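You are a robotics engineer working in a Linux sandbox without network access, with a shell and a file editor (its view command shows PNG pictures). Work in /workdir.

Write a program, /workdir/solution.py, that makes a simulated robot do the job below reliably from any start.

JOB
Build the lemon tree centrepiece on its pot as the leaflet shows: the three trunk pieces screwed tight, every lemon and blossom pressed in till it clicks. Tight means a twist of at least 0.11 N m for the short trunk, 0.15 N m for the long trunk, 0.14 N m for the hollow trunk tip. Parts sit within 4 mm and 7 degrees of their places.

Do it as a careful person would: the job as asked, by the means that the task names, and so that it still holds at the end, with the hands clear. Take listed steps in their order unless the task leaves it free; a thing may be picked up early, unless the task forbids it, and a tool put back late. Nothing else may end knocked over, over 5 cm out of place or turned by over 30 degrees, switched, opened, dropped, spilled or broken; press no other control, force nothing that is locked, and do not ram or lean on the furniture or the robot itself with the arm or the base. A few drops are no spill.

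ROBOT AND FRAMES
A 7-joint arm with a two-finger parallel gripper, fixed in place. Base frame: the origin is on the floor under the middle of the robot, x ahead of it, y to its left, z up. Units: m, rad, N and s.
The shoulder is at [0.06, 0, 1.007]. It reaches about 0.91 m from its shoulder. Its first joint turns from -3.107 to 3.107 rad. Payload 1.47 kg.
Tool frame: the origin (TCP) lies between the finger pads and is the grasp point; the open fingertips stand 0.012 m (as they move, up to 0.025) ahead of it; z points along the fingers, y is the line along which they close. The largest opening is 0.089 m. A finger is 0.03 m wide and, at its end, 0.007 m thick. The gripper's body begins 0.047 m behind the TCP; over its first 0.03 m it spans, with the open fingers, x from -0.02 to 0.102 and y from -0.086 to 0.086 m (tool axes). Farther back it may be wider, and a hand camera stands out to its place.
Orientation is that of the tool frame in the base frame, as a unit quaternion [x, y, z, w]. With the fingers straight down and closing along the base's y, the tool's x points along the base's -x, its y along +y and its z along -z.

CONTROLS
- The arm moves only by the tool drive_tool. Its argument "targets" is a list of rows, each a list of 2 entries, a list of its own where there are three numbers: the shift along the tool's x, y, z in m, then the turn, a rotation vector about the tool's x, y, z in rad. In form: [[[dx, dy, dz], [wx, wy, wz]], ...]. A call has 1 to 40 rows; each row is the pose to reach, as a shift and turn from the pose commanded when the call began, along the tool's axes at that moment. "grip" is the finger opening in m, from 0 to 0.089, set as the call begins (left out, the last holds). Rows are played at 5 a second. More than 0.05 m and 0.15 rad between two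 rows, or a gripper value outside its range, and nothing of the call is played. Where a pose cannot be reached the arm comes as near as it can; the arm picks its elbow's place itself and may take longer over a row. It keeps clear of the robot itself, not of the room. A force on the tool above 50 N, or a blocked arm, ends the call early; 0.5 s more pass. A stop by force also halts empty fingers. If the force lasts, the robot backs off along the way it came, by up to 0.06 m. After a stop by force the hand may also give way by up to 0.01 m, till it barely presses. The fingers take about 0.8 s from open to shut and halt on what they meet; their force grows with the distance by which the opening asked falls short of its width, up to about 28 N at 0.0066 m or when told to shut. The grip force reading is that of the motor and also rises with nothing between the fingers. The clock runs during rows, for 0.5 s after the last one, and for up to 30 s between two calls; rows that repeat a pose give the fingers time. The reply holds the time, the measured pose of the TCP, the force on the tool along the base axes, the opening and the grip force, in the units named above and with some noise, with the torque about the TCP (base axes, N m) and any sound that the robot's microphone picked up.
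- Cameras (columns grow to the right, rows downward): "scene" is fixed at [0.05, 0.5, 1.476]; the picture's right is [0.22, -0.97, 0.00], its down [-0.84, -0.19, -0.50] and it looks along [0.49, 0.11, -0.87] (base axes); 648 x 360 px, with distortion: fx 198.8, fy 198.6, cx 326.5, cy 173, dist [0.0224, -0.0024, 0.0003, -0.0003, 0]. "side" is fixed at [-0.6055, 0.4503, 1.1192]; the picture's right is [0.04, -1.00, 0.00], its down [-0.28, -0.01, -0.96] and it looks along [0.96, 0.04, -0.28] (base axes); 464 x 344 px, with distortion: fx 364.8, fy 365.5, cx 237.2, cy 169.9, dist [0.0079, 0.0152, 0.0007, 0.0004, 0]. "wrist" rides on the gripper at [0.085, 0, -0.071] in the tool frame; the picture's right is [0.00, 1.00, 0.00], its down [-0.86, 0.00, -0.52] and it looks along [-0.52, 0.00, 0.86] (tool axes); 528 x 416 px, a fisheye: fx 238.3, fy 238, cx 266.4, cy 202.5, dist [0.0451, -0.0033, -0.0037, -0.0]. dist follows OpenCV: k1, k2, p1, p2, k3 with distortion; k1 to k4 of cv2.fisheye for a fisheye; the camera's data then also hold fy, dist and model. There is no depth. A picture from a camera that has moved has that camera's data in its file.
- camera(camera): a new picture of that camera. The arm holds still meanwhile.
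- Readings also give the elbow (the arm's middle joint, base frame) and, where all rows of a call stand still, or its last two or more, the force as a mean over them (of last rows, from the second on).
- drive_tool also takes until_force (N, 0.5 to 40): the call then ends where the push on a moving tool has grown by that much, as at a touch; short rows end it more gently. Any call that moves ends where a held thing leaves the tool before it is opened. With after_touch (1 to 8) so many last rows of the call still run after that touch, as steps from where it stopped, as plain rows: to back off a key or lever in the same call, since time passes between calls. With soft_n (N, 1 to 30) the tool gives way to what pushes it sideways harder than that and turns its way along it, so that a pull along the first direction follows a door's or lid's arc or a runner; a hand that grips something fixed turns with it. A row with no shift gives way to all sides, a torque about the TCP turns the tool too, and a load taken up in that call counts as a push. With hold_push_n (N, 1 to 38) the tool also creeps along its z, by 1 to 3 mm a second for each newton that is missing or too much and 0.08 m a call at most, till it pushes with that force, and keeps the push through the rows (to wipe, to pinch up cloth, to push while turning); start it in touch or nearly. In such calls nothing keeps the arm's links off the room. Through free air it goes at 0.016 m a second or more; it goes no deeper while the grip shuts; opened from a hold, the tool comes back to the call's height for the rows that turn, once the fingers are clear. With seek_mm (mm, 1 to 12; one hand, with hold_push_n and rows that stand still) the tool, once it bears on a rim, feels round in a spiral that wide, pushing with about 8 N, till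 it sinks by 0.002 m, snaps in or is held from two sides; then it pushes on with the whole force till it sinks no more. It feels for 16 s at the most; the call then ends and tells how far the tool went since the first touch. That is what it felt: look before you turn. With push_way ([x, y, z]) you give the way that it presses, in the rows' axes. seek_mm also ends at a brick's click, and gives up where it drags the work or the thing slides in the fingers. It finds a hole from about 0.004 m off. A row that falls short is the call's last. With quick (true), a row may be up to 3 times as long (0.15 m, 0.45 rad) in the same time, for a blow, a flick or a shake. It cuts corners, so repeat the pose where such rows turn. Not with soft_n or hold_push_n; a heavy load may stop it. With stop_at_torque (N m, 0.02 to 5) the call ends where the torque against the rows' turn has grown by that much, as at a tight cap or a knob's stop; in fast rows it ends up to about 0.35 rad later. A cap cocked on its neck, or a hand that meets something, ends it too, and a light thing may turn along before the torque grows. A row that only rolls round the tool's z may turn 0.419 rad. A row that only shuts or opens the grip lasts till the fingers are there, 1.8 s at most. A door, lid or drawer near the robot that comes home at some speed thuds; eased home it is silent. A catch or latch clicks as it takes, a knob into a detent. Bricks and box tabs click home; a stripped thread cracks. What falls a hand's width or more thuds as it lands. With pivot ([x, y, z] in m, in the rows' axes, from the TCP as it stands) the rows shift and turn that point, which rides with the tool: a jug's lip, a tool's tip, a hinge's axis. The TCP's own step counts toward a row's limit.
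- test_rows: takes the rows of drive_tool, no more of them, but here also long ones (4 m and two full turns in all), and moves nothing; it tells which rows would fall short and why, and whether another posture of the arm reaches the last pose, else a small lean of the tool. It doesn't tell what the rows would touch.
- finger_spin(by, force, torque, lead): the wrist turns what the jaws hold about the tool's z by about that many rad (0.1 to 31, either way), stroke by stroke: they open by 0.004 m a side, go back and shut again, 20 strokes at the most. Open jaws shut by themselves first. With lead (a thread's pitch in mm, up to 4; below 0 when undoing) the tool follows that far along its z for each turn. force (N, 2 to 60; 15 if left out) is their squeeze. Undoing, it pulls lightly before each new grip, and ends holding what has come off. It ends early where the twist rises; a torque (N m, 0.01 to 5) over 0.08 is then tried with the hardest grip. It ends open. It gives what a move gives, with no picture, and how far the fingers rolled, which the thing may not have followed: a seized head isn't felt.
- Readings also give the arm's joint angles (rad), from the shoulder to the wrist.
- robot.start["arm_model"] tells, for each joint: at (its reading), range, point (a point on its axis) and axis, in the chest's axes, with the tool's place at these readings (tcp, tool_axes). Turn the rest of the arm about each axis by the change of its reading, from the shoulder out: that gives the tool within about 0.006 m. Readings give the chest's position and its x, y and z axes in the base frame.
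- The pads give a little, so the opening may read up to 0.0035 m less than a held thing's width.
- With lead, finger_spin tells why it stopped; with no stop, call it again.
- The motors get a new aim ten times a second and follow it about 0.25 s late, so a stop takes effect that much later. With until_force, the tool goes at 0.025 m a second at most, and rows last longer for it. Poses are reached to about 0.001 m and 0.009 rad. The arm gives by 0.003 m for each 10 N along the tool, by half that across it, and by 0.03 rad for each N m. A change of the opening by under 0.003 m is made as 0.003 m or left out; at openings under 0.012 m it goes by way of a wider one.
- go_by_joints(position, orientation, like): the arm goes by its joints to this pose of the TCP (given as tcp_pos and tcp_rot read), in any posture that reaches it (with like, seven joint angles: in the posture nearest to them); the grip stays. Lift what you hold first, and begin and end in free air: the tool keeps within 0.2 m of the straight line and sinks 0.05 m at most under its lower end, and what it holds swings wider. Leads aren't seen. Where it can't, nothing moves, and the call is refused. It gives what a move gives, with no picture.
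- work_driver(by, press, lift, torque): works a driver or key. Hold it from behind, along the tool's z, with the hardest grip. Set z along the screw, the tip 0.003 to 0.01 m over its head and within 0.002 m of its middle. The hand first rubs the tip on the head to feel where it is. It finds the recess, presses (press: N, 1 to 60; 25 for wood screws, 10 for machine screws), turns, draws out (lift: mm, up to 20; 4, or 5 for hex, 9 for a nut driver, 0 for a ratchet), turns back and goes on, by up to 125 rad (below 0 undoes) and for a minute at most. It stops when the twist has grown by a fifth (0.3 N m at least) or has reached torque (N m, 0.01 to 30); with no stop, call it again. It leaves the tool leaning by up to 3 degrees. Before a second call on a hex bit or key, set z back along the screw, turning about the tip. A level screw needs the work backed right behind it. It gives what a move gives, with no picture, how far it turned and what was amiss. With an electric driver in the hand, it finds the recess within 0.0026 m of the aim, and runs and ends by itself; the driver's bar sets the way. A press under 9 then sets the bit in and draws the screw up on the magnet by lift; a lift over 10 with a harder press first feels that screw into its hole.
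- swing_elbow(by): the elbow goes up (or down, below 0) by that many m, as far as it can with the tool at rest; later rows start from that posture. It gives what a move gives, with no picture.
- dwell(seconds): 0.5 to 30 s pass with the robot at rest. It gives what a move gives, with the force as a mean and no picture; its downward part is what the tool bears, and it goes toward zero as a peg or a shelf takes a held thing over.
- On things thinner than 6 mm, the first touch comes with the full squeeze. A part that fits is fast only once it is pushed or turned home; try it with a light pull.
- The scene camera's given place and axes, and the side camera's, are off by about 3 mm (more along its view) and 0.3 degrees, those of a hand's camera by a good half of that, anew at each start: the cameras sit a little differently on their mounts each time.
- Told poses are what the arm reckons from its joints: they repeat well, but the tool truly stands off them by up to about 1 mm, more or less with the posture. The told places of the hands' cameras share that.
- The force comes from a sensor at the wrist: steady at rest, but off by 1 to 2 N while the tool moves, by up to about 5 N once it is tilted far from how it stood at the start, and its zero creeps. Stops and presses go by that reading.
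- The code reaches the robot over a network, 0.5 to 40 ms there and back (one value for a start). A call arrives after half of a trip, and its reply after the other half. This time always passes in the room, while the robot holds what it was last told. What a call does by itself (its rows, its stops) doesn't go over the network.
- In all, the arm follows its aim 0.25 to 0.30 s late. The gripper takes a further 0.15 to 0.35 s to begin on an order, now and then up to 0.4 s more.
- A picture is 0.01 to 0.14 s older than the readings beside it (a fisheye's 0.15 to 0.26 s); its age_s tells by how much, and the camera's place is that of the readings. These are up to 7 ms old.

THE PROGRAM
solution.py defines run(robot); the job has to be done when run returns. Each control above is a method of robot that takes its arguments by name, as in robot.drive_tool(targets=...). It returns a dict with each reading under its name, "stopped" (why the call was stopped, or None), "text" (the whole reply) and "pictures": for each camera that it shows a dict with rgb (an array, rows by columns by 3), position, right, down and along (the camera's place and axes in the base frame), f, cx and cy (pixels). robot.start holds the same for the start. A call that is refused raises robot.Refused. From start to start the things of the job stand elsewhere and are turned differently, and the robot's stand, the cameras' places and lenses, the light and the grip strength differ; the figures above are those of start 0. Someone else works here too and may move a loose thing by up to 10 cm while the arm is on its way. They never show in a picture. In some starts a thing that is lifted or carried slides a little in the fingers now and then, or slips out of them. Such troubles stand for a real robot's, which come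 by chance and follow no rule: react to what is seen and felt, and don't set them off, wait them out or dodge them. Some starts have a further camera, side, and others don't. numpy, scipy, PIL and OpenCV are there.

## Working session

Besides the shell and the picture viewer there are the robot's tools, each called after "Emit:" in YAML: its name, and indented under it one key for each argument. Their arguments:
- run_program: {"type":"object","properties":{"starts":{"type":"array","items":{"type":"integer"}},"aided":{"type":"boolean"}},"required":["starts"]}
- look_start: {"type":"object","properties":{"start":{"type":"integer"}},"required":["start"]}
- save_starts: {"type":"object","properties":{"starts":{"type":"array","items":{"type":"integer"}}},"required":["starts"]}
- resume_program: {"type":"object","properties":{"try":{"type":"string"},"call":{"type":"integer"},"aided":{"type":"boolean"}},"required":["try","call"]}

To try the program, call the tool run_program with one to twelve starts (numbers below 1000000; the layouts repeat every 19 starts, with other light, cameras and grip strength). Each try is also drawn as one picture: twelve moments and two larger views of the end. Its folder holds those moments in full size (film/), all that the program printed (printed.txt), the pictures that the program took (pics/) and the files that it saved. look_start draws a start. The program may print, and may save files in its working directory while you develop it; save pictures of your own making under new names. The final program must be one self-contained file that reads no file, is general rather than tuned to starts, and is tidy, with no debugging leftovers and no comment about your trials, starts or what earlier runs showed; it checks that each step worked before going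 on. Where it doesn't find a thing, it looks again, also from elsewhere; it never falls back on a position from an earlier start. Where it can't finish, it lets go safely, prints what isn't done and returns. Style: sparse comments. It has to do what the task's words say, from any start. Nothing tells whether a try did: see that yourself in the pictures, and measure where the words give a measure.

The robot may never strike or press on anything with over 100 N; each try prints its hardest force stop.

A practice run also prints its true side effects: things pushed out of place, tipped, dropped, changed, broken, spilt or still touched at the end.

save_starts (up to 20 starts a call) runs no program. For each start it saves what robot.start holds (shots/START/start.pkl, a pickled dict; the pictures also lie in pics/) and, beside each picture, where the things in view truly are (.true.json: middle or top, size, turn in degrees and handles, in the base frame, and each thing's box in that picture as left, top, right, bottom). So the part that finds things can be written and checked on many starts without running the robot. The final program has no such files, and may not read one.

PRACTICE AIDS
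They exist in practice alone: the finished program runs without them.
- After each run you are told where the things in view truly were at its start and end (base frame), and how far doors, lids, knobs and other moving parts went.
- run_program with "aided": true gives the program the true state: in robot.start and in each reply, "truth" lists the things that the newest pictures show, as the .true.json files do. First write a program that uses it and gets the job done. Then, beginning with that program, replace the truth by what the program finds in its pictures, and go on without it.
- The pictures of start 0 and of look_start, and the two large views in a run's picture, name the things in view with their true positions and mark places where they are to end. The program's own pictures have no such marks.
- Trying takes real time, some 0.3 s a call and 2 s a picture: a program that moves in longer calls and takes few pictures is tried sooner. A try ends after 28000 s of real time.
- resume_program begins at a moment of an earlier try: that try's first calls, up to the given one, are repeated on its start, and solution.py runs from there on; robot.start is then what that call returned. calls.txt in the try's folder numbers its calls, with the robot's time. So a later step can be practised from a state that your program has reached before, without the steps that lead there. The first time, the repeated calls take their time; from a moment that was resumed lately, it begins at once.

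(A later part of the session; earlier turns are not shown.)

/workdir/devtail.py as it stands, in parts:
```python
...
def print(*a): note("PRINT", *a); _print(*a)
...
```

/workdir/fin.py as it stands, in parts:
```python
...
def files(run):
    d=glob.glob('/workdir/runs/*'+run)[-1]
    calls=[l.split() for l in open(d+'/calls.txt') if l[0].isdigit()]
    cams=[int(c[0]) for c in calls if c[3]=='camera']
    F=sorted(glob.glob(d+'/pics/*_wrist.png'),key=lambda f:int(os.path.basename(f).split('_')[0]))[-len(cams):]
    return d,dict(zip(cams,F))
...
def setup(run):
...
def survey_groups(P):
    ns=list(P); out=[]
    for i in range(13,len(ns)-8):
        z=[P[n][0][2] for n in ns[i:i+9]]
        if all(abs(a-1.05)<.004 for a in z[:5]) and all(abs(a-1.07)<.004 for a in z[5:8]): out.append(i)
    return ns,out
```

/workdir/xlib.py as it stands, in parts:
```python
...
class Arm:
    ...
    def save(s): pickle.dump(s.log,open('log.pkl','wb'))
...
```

View /workdir/v/a.png

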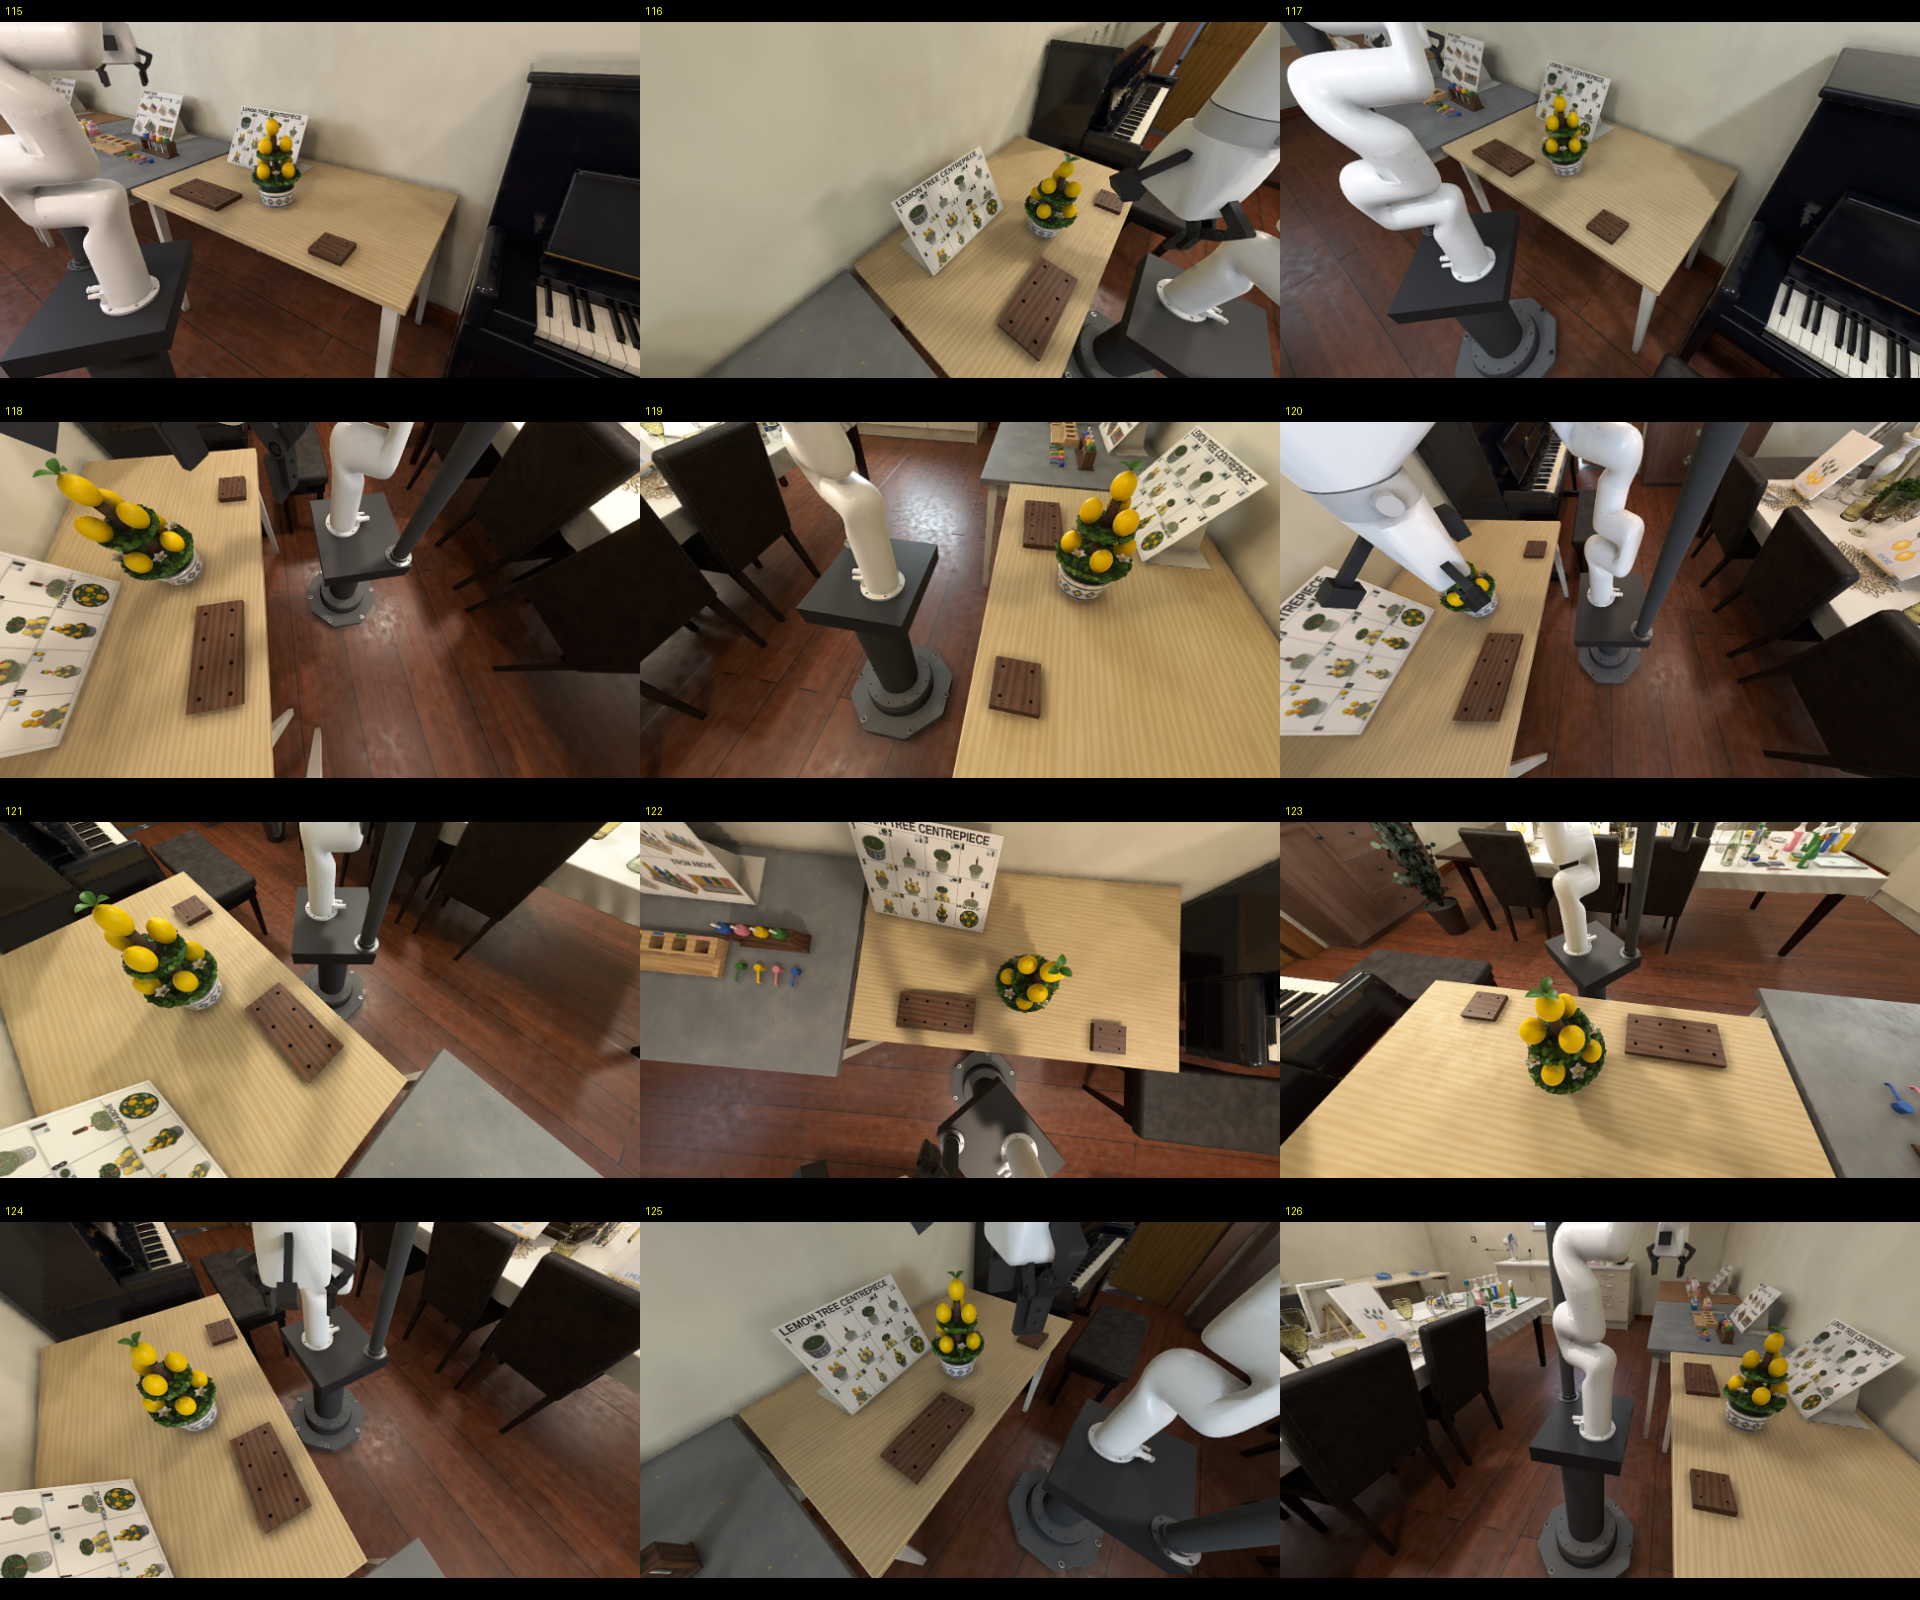

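```bash
cd /workdir; sed -n 770,830p solution.py; ls runs/035_start120/pics | tail -8; cat fin.py | head -60
```

```text
    @property
    def twist(self):
        return self.reading["ft_torque"][2]

    @property
    def joints(self):
        return np.array(self.reading["joint angles"])

    def call(self, control, **arguments):
        try:
            self.reading = getattr(self.robot, control)(**arguments)
        except self.robot.Refused as refusal:
            raise Refusal(f"{control} was refused: {refusal}")
        self.clicks += any(line.startswith("heard") and "snap" in line for line in self.reading["text"].splitlines())
        return self.reading["stopped"]

    def jump(self, p, R):
        q = posture(p, R)
        if q is None:
            raise Refusal("a pose is out of reach")
        if self.call("go_by_joints", position=p.tolist(), orientation=Rotation.from_matrix(R).as_quat().tolist(),
                     like=q.tolist()):
            raise Trouble("the arm was stopped on its way")

    def shift(self, shift, turn=np.zeros(3), step=0.03, rest=0, **options):
        """Moves in a straight line; tells whether something stopped it."""
        count = min(int(max(np.linalg.norm(shift) / step, np.linalg.norm(turn) / 0.12)) + 1, 40 - rest)
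        rows = [[(shift @ self.R * i / count).tolist(), (turn @ self.R * i / count).tolist()]
                for i in range(1, count + 1)]
        return self.call("drive_tool", targets=rows + rows[-1:] * rest, **options)

    def go(self, p, R=None, **options):
        return self.shift(p - self.p, turn=np.zeros(3) if R is None else rotvec(R @ self.R.T), **options)

    def slide(self, shift, step=0.03):
        if self.shift(shift, step=step):
            raise Trouble("the hand was stopped on its way")

    def follow(self, poses, step):
        """Moves through these poses, by at most one step a row."""
        places, turns = zip((self.p, self.R), *poses)
        places, turns = np.array(places), Rotation.from_matrix(np.array(turns))
        lengths = np.maximum(np.linalg.norm(np.diff(places, axis=0), axis=1) / step,
                             (turns[1:] * turns[:-1].inv()).magnitude() / 0.13)
        arc = np.r_[0, np.cumsum(lengths + 1e-6)]
        marks = np.linspace(0, arc[-1], int(arc[-1]) + 2)[1:]
        places = np.stack([np.interp(marks, arc, c) for c in places.T], -1)
        track = list(zip(places, Slerp(arc, turns)(marks).as_matrix()))
        for i in range(0, len(track), 40):
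            rows = [[((p - self.p) @ self.R).tolist(), rotvec(self.R.T @ R).tolist()] for p, R in track[i:i + 40]]
            if self.call("drive_tool", targets=rows) or not self.is_at(*track[i:i + 40][-1], 0.012):
                raise Trouble("the hand was stopped on its way")

    def is_at(self, p, R, tolerance):
        return np.linalg.norm(p - self.p) < tolerance and np.linalg.norm(rotvec(R @ self.R.T)) < 8 * tolerance

    def steer(self, point, target, tolerance=0.00035):
        """Brings a point, given in the tool frame, to a target. Small steps overshoot, so they are cut short."""
        for _ in range(4):
            error = target - self.p - self.R @ point
            size = np.linalg.norm(error)
930_wrist.json
930_wrist.png
939_wrist.json
939_wrist.png
944_wrist.json
944_wrist.png
948_wrist.json
948_wrist.png
"""Replays the pictures of a final (unlogged) run."""
import builtins,re
builtins.mm=lambda v:np.round(np.asarray(v)*1e3,1); builtins.versus=lambda *a:''
import dv
from dv import *
G=dv.__dict__; G['note']=lambda *a:None
def pose_of(pic):
    A=np.array([pic['right'],pic['down'],pic['along']]).T; u,_,w=np.linalg.svd(A); A=u@w
    R=A@rot(M0[3:]).T; return np.array(pic['position'])-R@M0[:3],R
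def files(run):
    d=glob.glob('/workdir/runs/*'+run)[-1]
    calls=[l.split() for l in open(d+'/calls.txt') if l[0].isdigit()]
    cams=[int(c[0]) for c in calls if c[3]=='camera']
    F=sorted(glob.glob(d+'/pics/*_wrist.png'),key=lambda f:int(os.path.basename(f).split('_')[0]))[-len(cams):]
    return d,dict(zip(cams,F))
def view(f,mount,tint,w):
    pic=json.load(open(f[:-4]+'.json')); pic['rgb']=cv2.imread(f)[...,::-1]; p,R=pose_of(pic)
    return View(pic,p,R,w,mount,tint)
def setup(run):
    d,F=files(run); ns=list(F); c='/tmp/fin_%s.pkl'%os.path.basename(d)
    if not os.path.exists(c):
        V=[view(F[n],M0,TABLE_TINT,.089) for n in ns[:3]]
        col=table_colour(V,TABLE_TINT,[.16,.12,.08,.05,.03]); tint=col/col[0]
        for v in V: v.classify(tint)
        ch=Chart(V,(.4,0),.7,.005); foot=next(ch.peaks(ch.standing(POT),.4,.1))[0]
        mount,pot=calibrate(Part(POT,foot),[view(F[n],M0,tint,.089) for n in ns[3:13]],M0)
        P={n:pose_of(json.load(open(F[n][:-4]+'.json'))) for n in ns}
        pickle.dump((mount,tint,pot.base,P),open(c,'wb'))
    return (F,*pickle.load(open(c,'rb')))
def survey_groups(P):
    ns=list(P); out=[]
    for i in range(13,len(ns)-8):
        z=[P[n][0][2] for n in ns[i:i+9]]
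        if all(abs(a-1.05)<.004 for a in z[:5]) and all(abs(a-1.07)<.004 for a in z[5:8]): out.append(i)
    return ns,out
```

View /workdir/runs/035_start120/film.png

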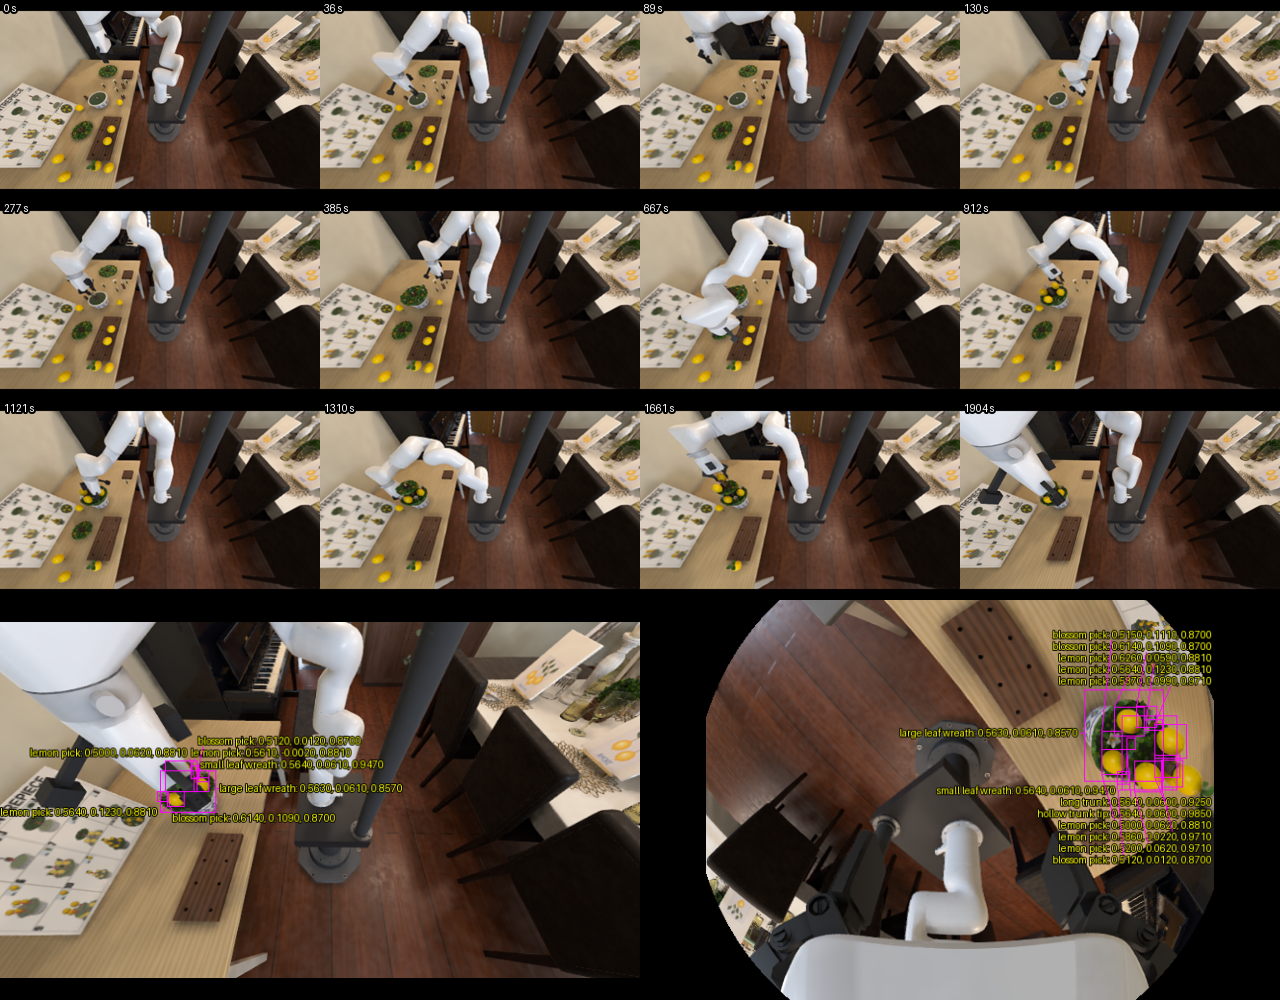

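```bash
cd /workdir; python3 - <<'E' 2>&1 | tail -60
from fin import *
for s in (115,117,118,119,122,123,124):
    F,mount,tint,pot,P=setup('035_start%d'%s)
    ns,g=survey_groups(P)
    d,_=files('035_start%d'%s)
    calls={int(l.split()[0]):l.strip() for l in open(d+'/calls.txt') if l[0].isdigit()}
    print(s,[(ns[i],calls[ns[i]].split()[1]) for i in g],len(calls))
E
grep -n "Setback" -B14 -A22 solution.py | sed -n 1,70p
```

```text
115 [(44, '60.8'), (609, '992.8'), (700, '1116.5')] 1681
117 [(43, '57.4'), (414, '736.9'), (495, '859.1'), (1020, '1516.6')] 1615
118 [(44, '64.5'), (748, '1144.3'), (1162, '1791.1'), (1265, '1942.5')] 1737
119 [(44, '57.8'), (209, '369.1')] 1400
122 [(44, '60.8'), (182, '344.7')] 1341
123 [(43, '57.8'), (970, '1512.1'), (1070, '1661.8'), (1495, '2197.4')] 1641
124 [(43, '61.4'), (1049, '1639.1')] 1435
1731-                            self.put_down(goal)
1732-                    if self.held is not None:
1733-                        seat = self.place(seats)
1734-                    if seat is None and not self.loose[-1].upright:
1735-                        self.survey()
1736-                if seat is not None:
1737-                    self.fasten(self.built[-1])
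1738-                    if seat.kind not in PICKS:
1739-                        self.inspect()
1740-                    seats.remove(seat)
1741-                    self.tries = [t for t in self.tries if any(apart(t[0], p.middle) < 0.03 for p in self.loose)]
1742-                    return self.built[-1]
1743-            except Trouble as error:
1744-                trouble = error
1745:                print("Setback:", trouble)
1746-        raise trouble or Trouble(f"no grip brings the {seats[0].kind.name} to its seat")
1747-
1748-    def fill(self, seats):
1749-        return [self.mount(seats) for _ in range(len(seats))][-1]
1750-
1751-    def build(self):
1752-        self.calibrate_on(self.find_pot())
1753-        self.survey()
1754-        pot = self.built[0]
1755-        short = self.fill([Seat(SHORT_TRUNK, pot, 0.07 * UP, 0.016)])
1756-        large = self.fill([Seat(LARGE_WREATH, short, 0.032 * UP, STUD, rot(self.front * UP))])
1757-        long = self.fill([Seat(LONG_TRUNK, large, HUB * UP, 0.016)])
1758-        self.fill(socket_seats(LEMON, large, LOWER_SOCKETS))
1759-        self.fill(socket_seats(BLOSSOM, large, BLOSSOM_SOCKETS))
1760-        facing = self.front + np.pi + wrap(bearing(large.turn[:, 0]) - self.front, np.pi / 2)
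1761-        small = self.fill([Seat(SMALL_WREATH, long, 0.06 * UP, STUD, rot(facing * UP))])
1762-        tip = self.fill([Seat(TRUNK_TIP, small, HUB * UP, 0.016)])
1763-        self.fill(socket_seats(LEMON, small, UPPER_SOCKETS))
1764-        self.fill([Seat(LEAFY_LEMON, tip, (0.046 - SOCKET) * UP, SOCKET)])
1765-
1766-    def withdraw(self):
1767-        """Puts down what is still held and takes the hand clear."""
```

```bash
cd /workdir; python3 - <<'E' 2>&1 | tail -120
from fin import *
from PIL import Image, ImageDraw
ev={117:[414,495,1020],118:[748,1162,1265],122:[182],123:[970,1070,1495],124:[1049]}
rows=[]
for s,es in ev.items():
    F,mount,tint,pot,P=setup('035_start%d'%s)
    ns=list(F)
    d,_=files('035_start%d'%s)
    calls={int(l.split()[0]):l.strip() for l in open(d+'/calls.txt') if l[0].isdigit()}
    for e in es:
        i=ns.index(e)
        print(s,e,' | '.join(' '.join(calls[k].split()[:2]+[calls[k].split()[3][:6]]) for k in range(e-16,e+1)))
        row=[]
        for j in (i-3,i-2,i-1,i):
            im=Image.open(F[ns[j]]).convert('RGB').resize((330,260)); ImageDraw.Draw(im).text((3,3),f'{s} call {ns[j]}',fill=(255,0,255)); row.append(im)
        rows.append(row)
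M=Image.new('RGB',(330*8,260*6))
for r,row in enumerate(rows):
    for c,im in enumerate(row): M.paste(im,(c*330+(r//6)*1320,(r%6)*260))
M.resize((1980,1170)).save('v/a.png')
E
```

```text
117 414 398 711.7 camera | 399 712.9 drive_ | 400 714.0 drive_ | 401 715.1 drive_ | 402 716.3 drive_ | 403 718.1 drive_ | 404 719.3 drive_ | 405 720.6 dwell | 406 720.6 camera | 407 723.0 drive_ | 408 724.5 dwell | 409 725.8 drive_ | 410 726.6 drive_ | 411 734.5 drive_ | 412 735.5 go_by_ | 413 736.9 dwell | 414 736.9 camera
117 495 479 831.1 drive_ | 480 832.2 drive_ | 481 833.4 drive_ | 482 835.2 drive_ | 483 836.9 drive_ | 484 838.3 dwell | 485 838.3 camera | 486 839.9 drive_ | 487 846.9 drive_ | 488 847.4 go_by_ | 489 849.0 dwell | 490 850.3 drive_ | 491 851.1 drive_ | 492 856.5 drive_ | 493 857.8 go_by_ | 494 859.1 dwell | 495 859.1 camera
117 1020 1004 1493.2 dwell | 1005 1493.3 camera | 1006 1495.7 drive_ | 1007 1496.8 drive_ | 1008 1498.1 dwell | 1009 1498.2 camera | 1010 1499.3 drive_ | 1011 1500.5 drive_ | 1012 1501.8 dwell | 1013 1501.8 camera | 1014 1503.2 drive_ | 1015 1504.7 dwell | 1016 1506.1 drive_ | 1017 1514.1 drive_ | 1018 1515.2 go_by_ | 1019 1516.5 dwell | 1020 1516.6 camera
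118 748 732 1115.8 drive_ | 733 1116.9 drive_ | 734 1118.1 drive_ | 735 1119.2 drive_ | 736 1120.5 drive_ | 737 1121.7 drive_ | 738 1123.0 dwell | 739 1123.0 camera | 740 1126.8 drive_ | 741 1128.3 dwell | 742 1129.7 drive_ | 743 1130.5 drive_ | 744 1139.1 drive_ | 745 1141.6 drive_ | 746 1143.0 go_by_ | 747 1144.3 dwell | 748 1144.3 camera
118 1162 1146 1763.7 camera | 1147 1764.9 drive_ | 1148 1766.1 drive_ | 1149 1767.2 drive_ | 1150 1768.4 drive_ | 1151 1770.2 drive_ | 1152 1771.4 drive_ | 1153 1772.7 dwell | 1154 1772.7 camera | 1155 1775.3 drive_ | 1156 1776.8 dwell | 1157 1778.1 drive_ | 1158 1786.9 drive_ | 1159 1788.4 drive_ | 1160 1789.8 go_by_ | 1161 1791.1 dwell | 1162 1791.1 camera
118 1265 1249 1916.3 camera | 1250 1917.6 drive_ | 1251 1918.8 drive_ | 1252 1919.9 drive_ | 1253 1921.1 drive_ | 1254 1922.2 drive_ | 1255 1923.4 drive_ | 1256 1924.5 drive_ | 1257 1926.2 drive_ | 1258 1927.5 drive_ | 1259 1929.2 drive_ | 1260 1930.1 drive_ | 1261 1938.6 drive_ | 1262 1939.8 drive_ | 1263 1941.2 go_by_ | 1264 1942.5 dwell | 1265 1942.5 camera
122 182 166 316.1 camera | 167 317.4 drive_ | 168 318.6 drive_ | 169 319.7 drive_ | 170 320.9 drive_ | 171 322.6 drive_ | 172 324.0 drive_ | 173 325.4 dwell | 174 325.4 camera | 175 327.6 drive_ | 176 329.2 dwell | 177 330.5 drive_ | 178 331.4 drive_ | 179 339.5 drive_ | 180 343.4 go_by_ | 181 344.7 dwell | 182 344.7 camera
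123 970 954 1480.8 drive_ | 955 1481.7 go_by_ | 956 1483.0 dwell | 957 1483.0 camera | 958 1484.8 drive_ | 959 1493.4 drive_ | 960 1494.7 drive_ | 961 1496.2 go_by_ | 962 1496.9 drive_ | 963 1498.2 dwell | 964 1498.2 camera | 965 1500.4 drive_ | 966 1501.3 drive_ | 967 1505.4 drive_ | 968 1510.8 go_by_ | 969 1512.1 dwell | 970 1512.1 camera
123 1070 1054 1637.4 drive_ | 1055 1638.5 drive_ | 1056 1639.6 drive_ | 1057 1640.9 dwell | 1058 1640.9 camera | 1059 1642.6 drive_ | 1060 1644.3 drive_ | 1061 1645.6 dwell | 1062 1645.6 camera | 1063 1648.9 drive_ | 1064 1650.4 dwell | 1065 1651.8 drive_ | 1066 1652.5 drive_ | 1067 1659.2 drive_ | 1068 1660.5 go_by_ | 1069 1661.8 dwell | 1070 1661.8 camera
123 1495 1479 2165.9 drive_ | 1480 2167.2 dwell | 1481 2167.2 camera | 1482 2168.3 drive_ | 1483 2169.5 drive_ | 1484 2171.3 drive_ | 1485 2173.0 drive_ | 1486 2174.3 dwell | 1487 2174.3 camera | 1488 2182.4 drive_ | 1489 2183.9 dwell | 1490 2185.2 drive_ | 1491 2186.2 drive_ | 1492 2192.1 drive_ | 1493 2196.1 go_by_ | 1494 2197.4 dwell | 1495 2197.4 camera
124 1049 1033 1613.0 dwell | 1034 1613.0 camera | 1035 1614.2 drive_ | 1036 1615.4 drive_ | 1037 1616.6 drive_ | 1038 1617.7 drive_ | 1039 1619.6 drive_ | 1040 1620.8 drive_ | 1041 1622.1 dwell | 1042 1622.2 camera | 1043 1626.4 drive_ | 1044 1627.9 dwell | 1045 1629.3 drive_ | 1046 1636.7 drive_ | 1047 1637.8 go_by_ | 1048 1639.1 dwell | 1049 1639.1 camera
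```

View /workdir/v/a.png

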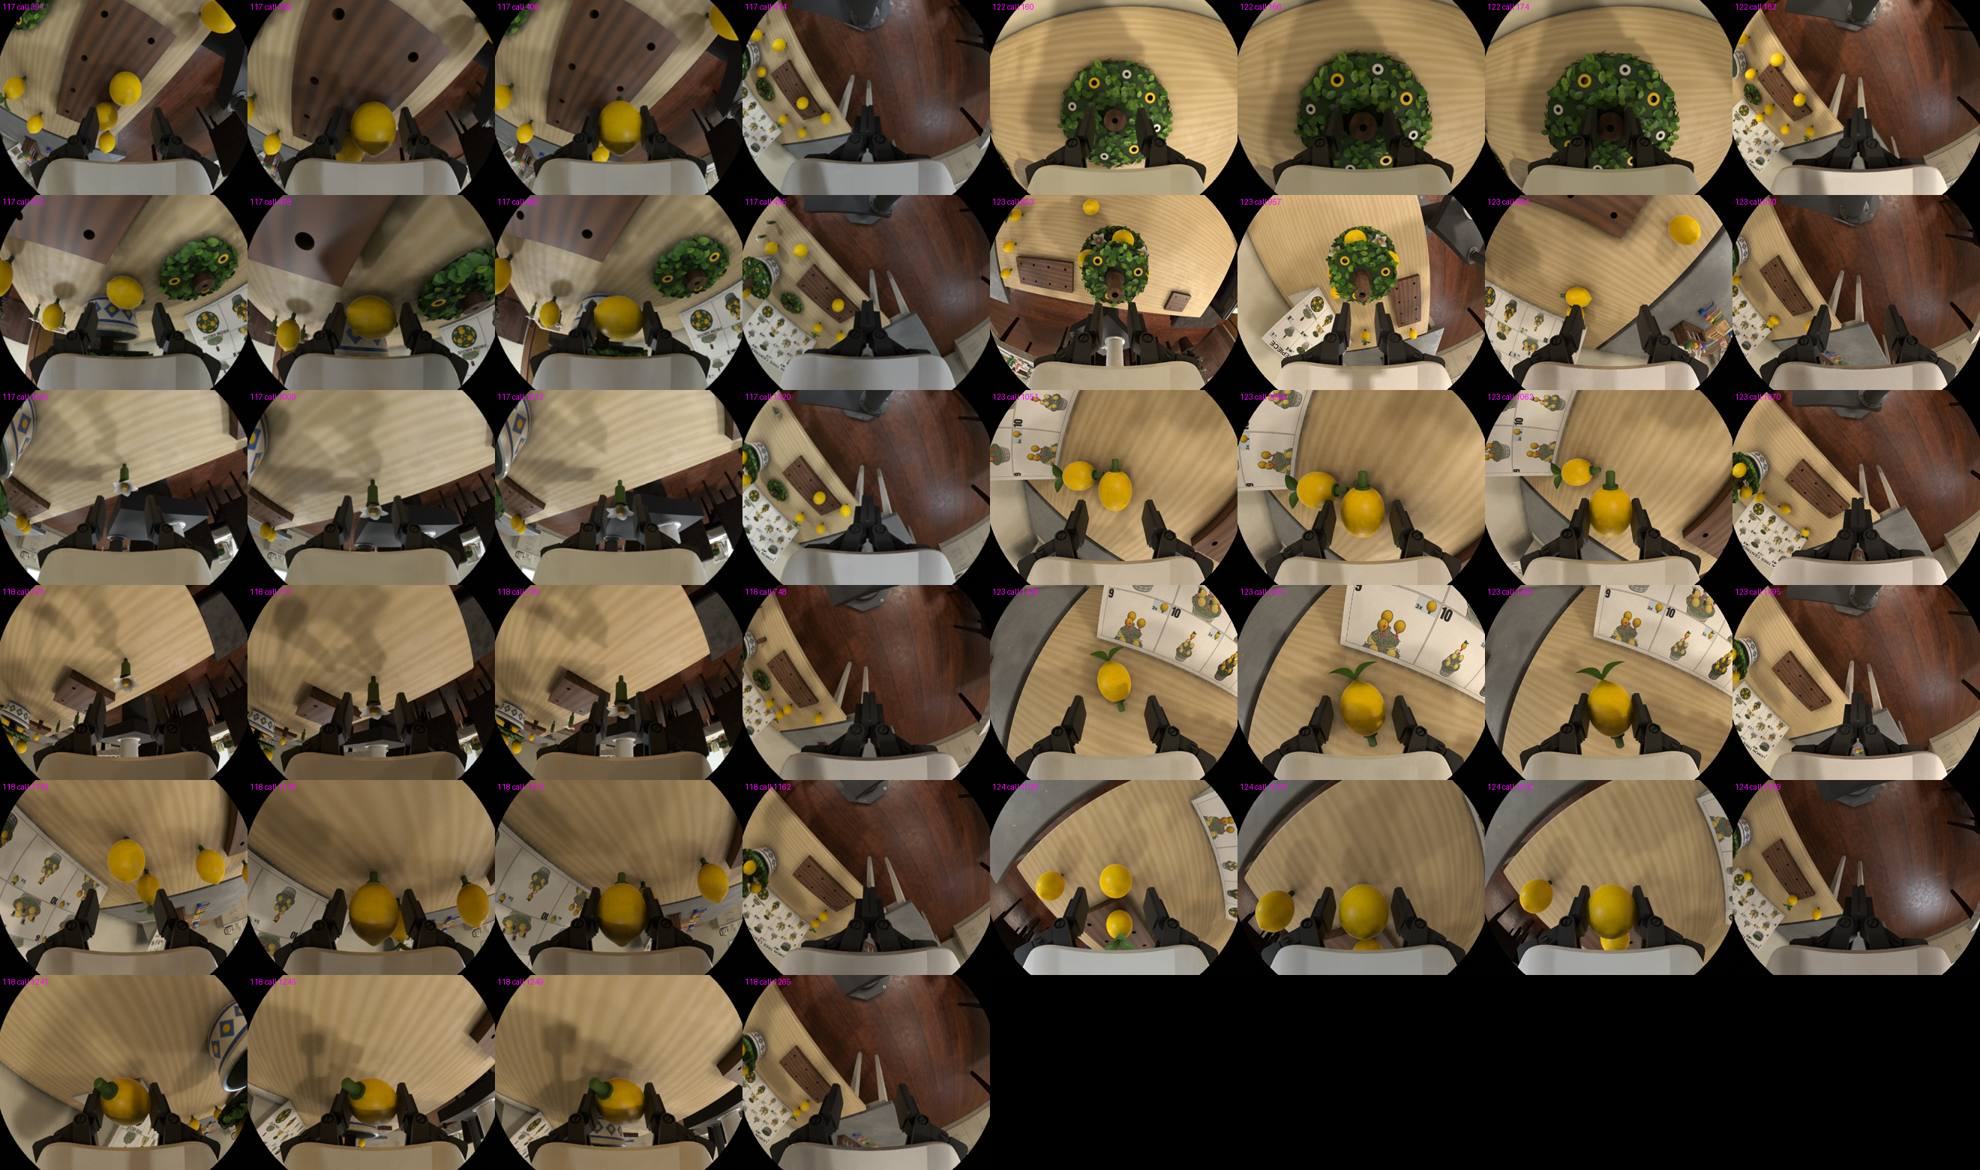

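```bash
cd /workdir; python3 -m py_compile solution.py && echo compiles; grep -nE "open\(|pickle|json|truth|imwrite|np\.(load|save)|DEV|TODO" solution.py | head; grep -nE "^(import|from) " solution.py; grep -c "#" solution.py; tail -22 solution.py
```

```text
compiles
2:from contextlib import suppress
3:from copy import copy
4:from dataclasses import dataclass, field
5:from itertools import combinations, product
7:import cv2
8:import numpy as np
9:from scipy import ndimage
10:from scipy.optimize import least_squares
11:from scipy.spatial.distance import cdist
12:from scipy.spatial.transform import Rotation, Slerp
28
    def withdraw(self):
        """Puts down what is still held and takes the hand clear."""
        hand = self.hand
        if self.held is not None:
            self.put_down()
        if hand.p[2] < 1.15:
            hand.slide(0.05 * UP, 0.012)
        hand.grip(WIDEST)
        if self.built:
            ahead = heading(self.built[0].base)
            self.travel(*[outlook(ahead + turn, 0.38, 1.2, 0) for turn in (0.8, -0.8)])


def run(robot):
    builder = Builder(robot)
    for step in builder.build, builder.withdraw:
        try:
            step()
        except Exception as trouble:
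            print("Stopped:", trouble)
    undone = [p.kind for p in builder.built[1:] if not p.fast] + builder.missing()
    print("Not done: " + ", ".join(kind.name for kind in undone) if undone else "The lemon tree is built.")
```

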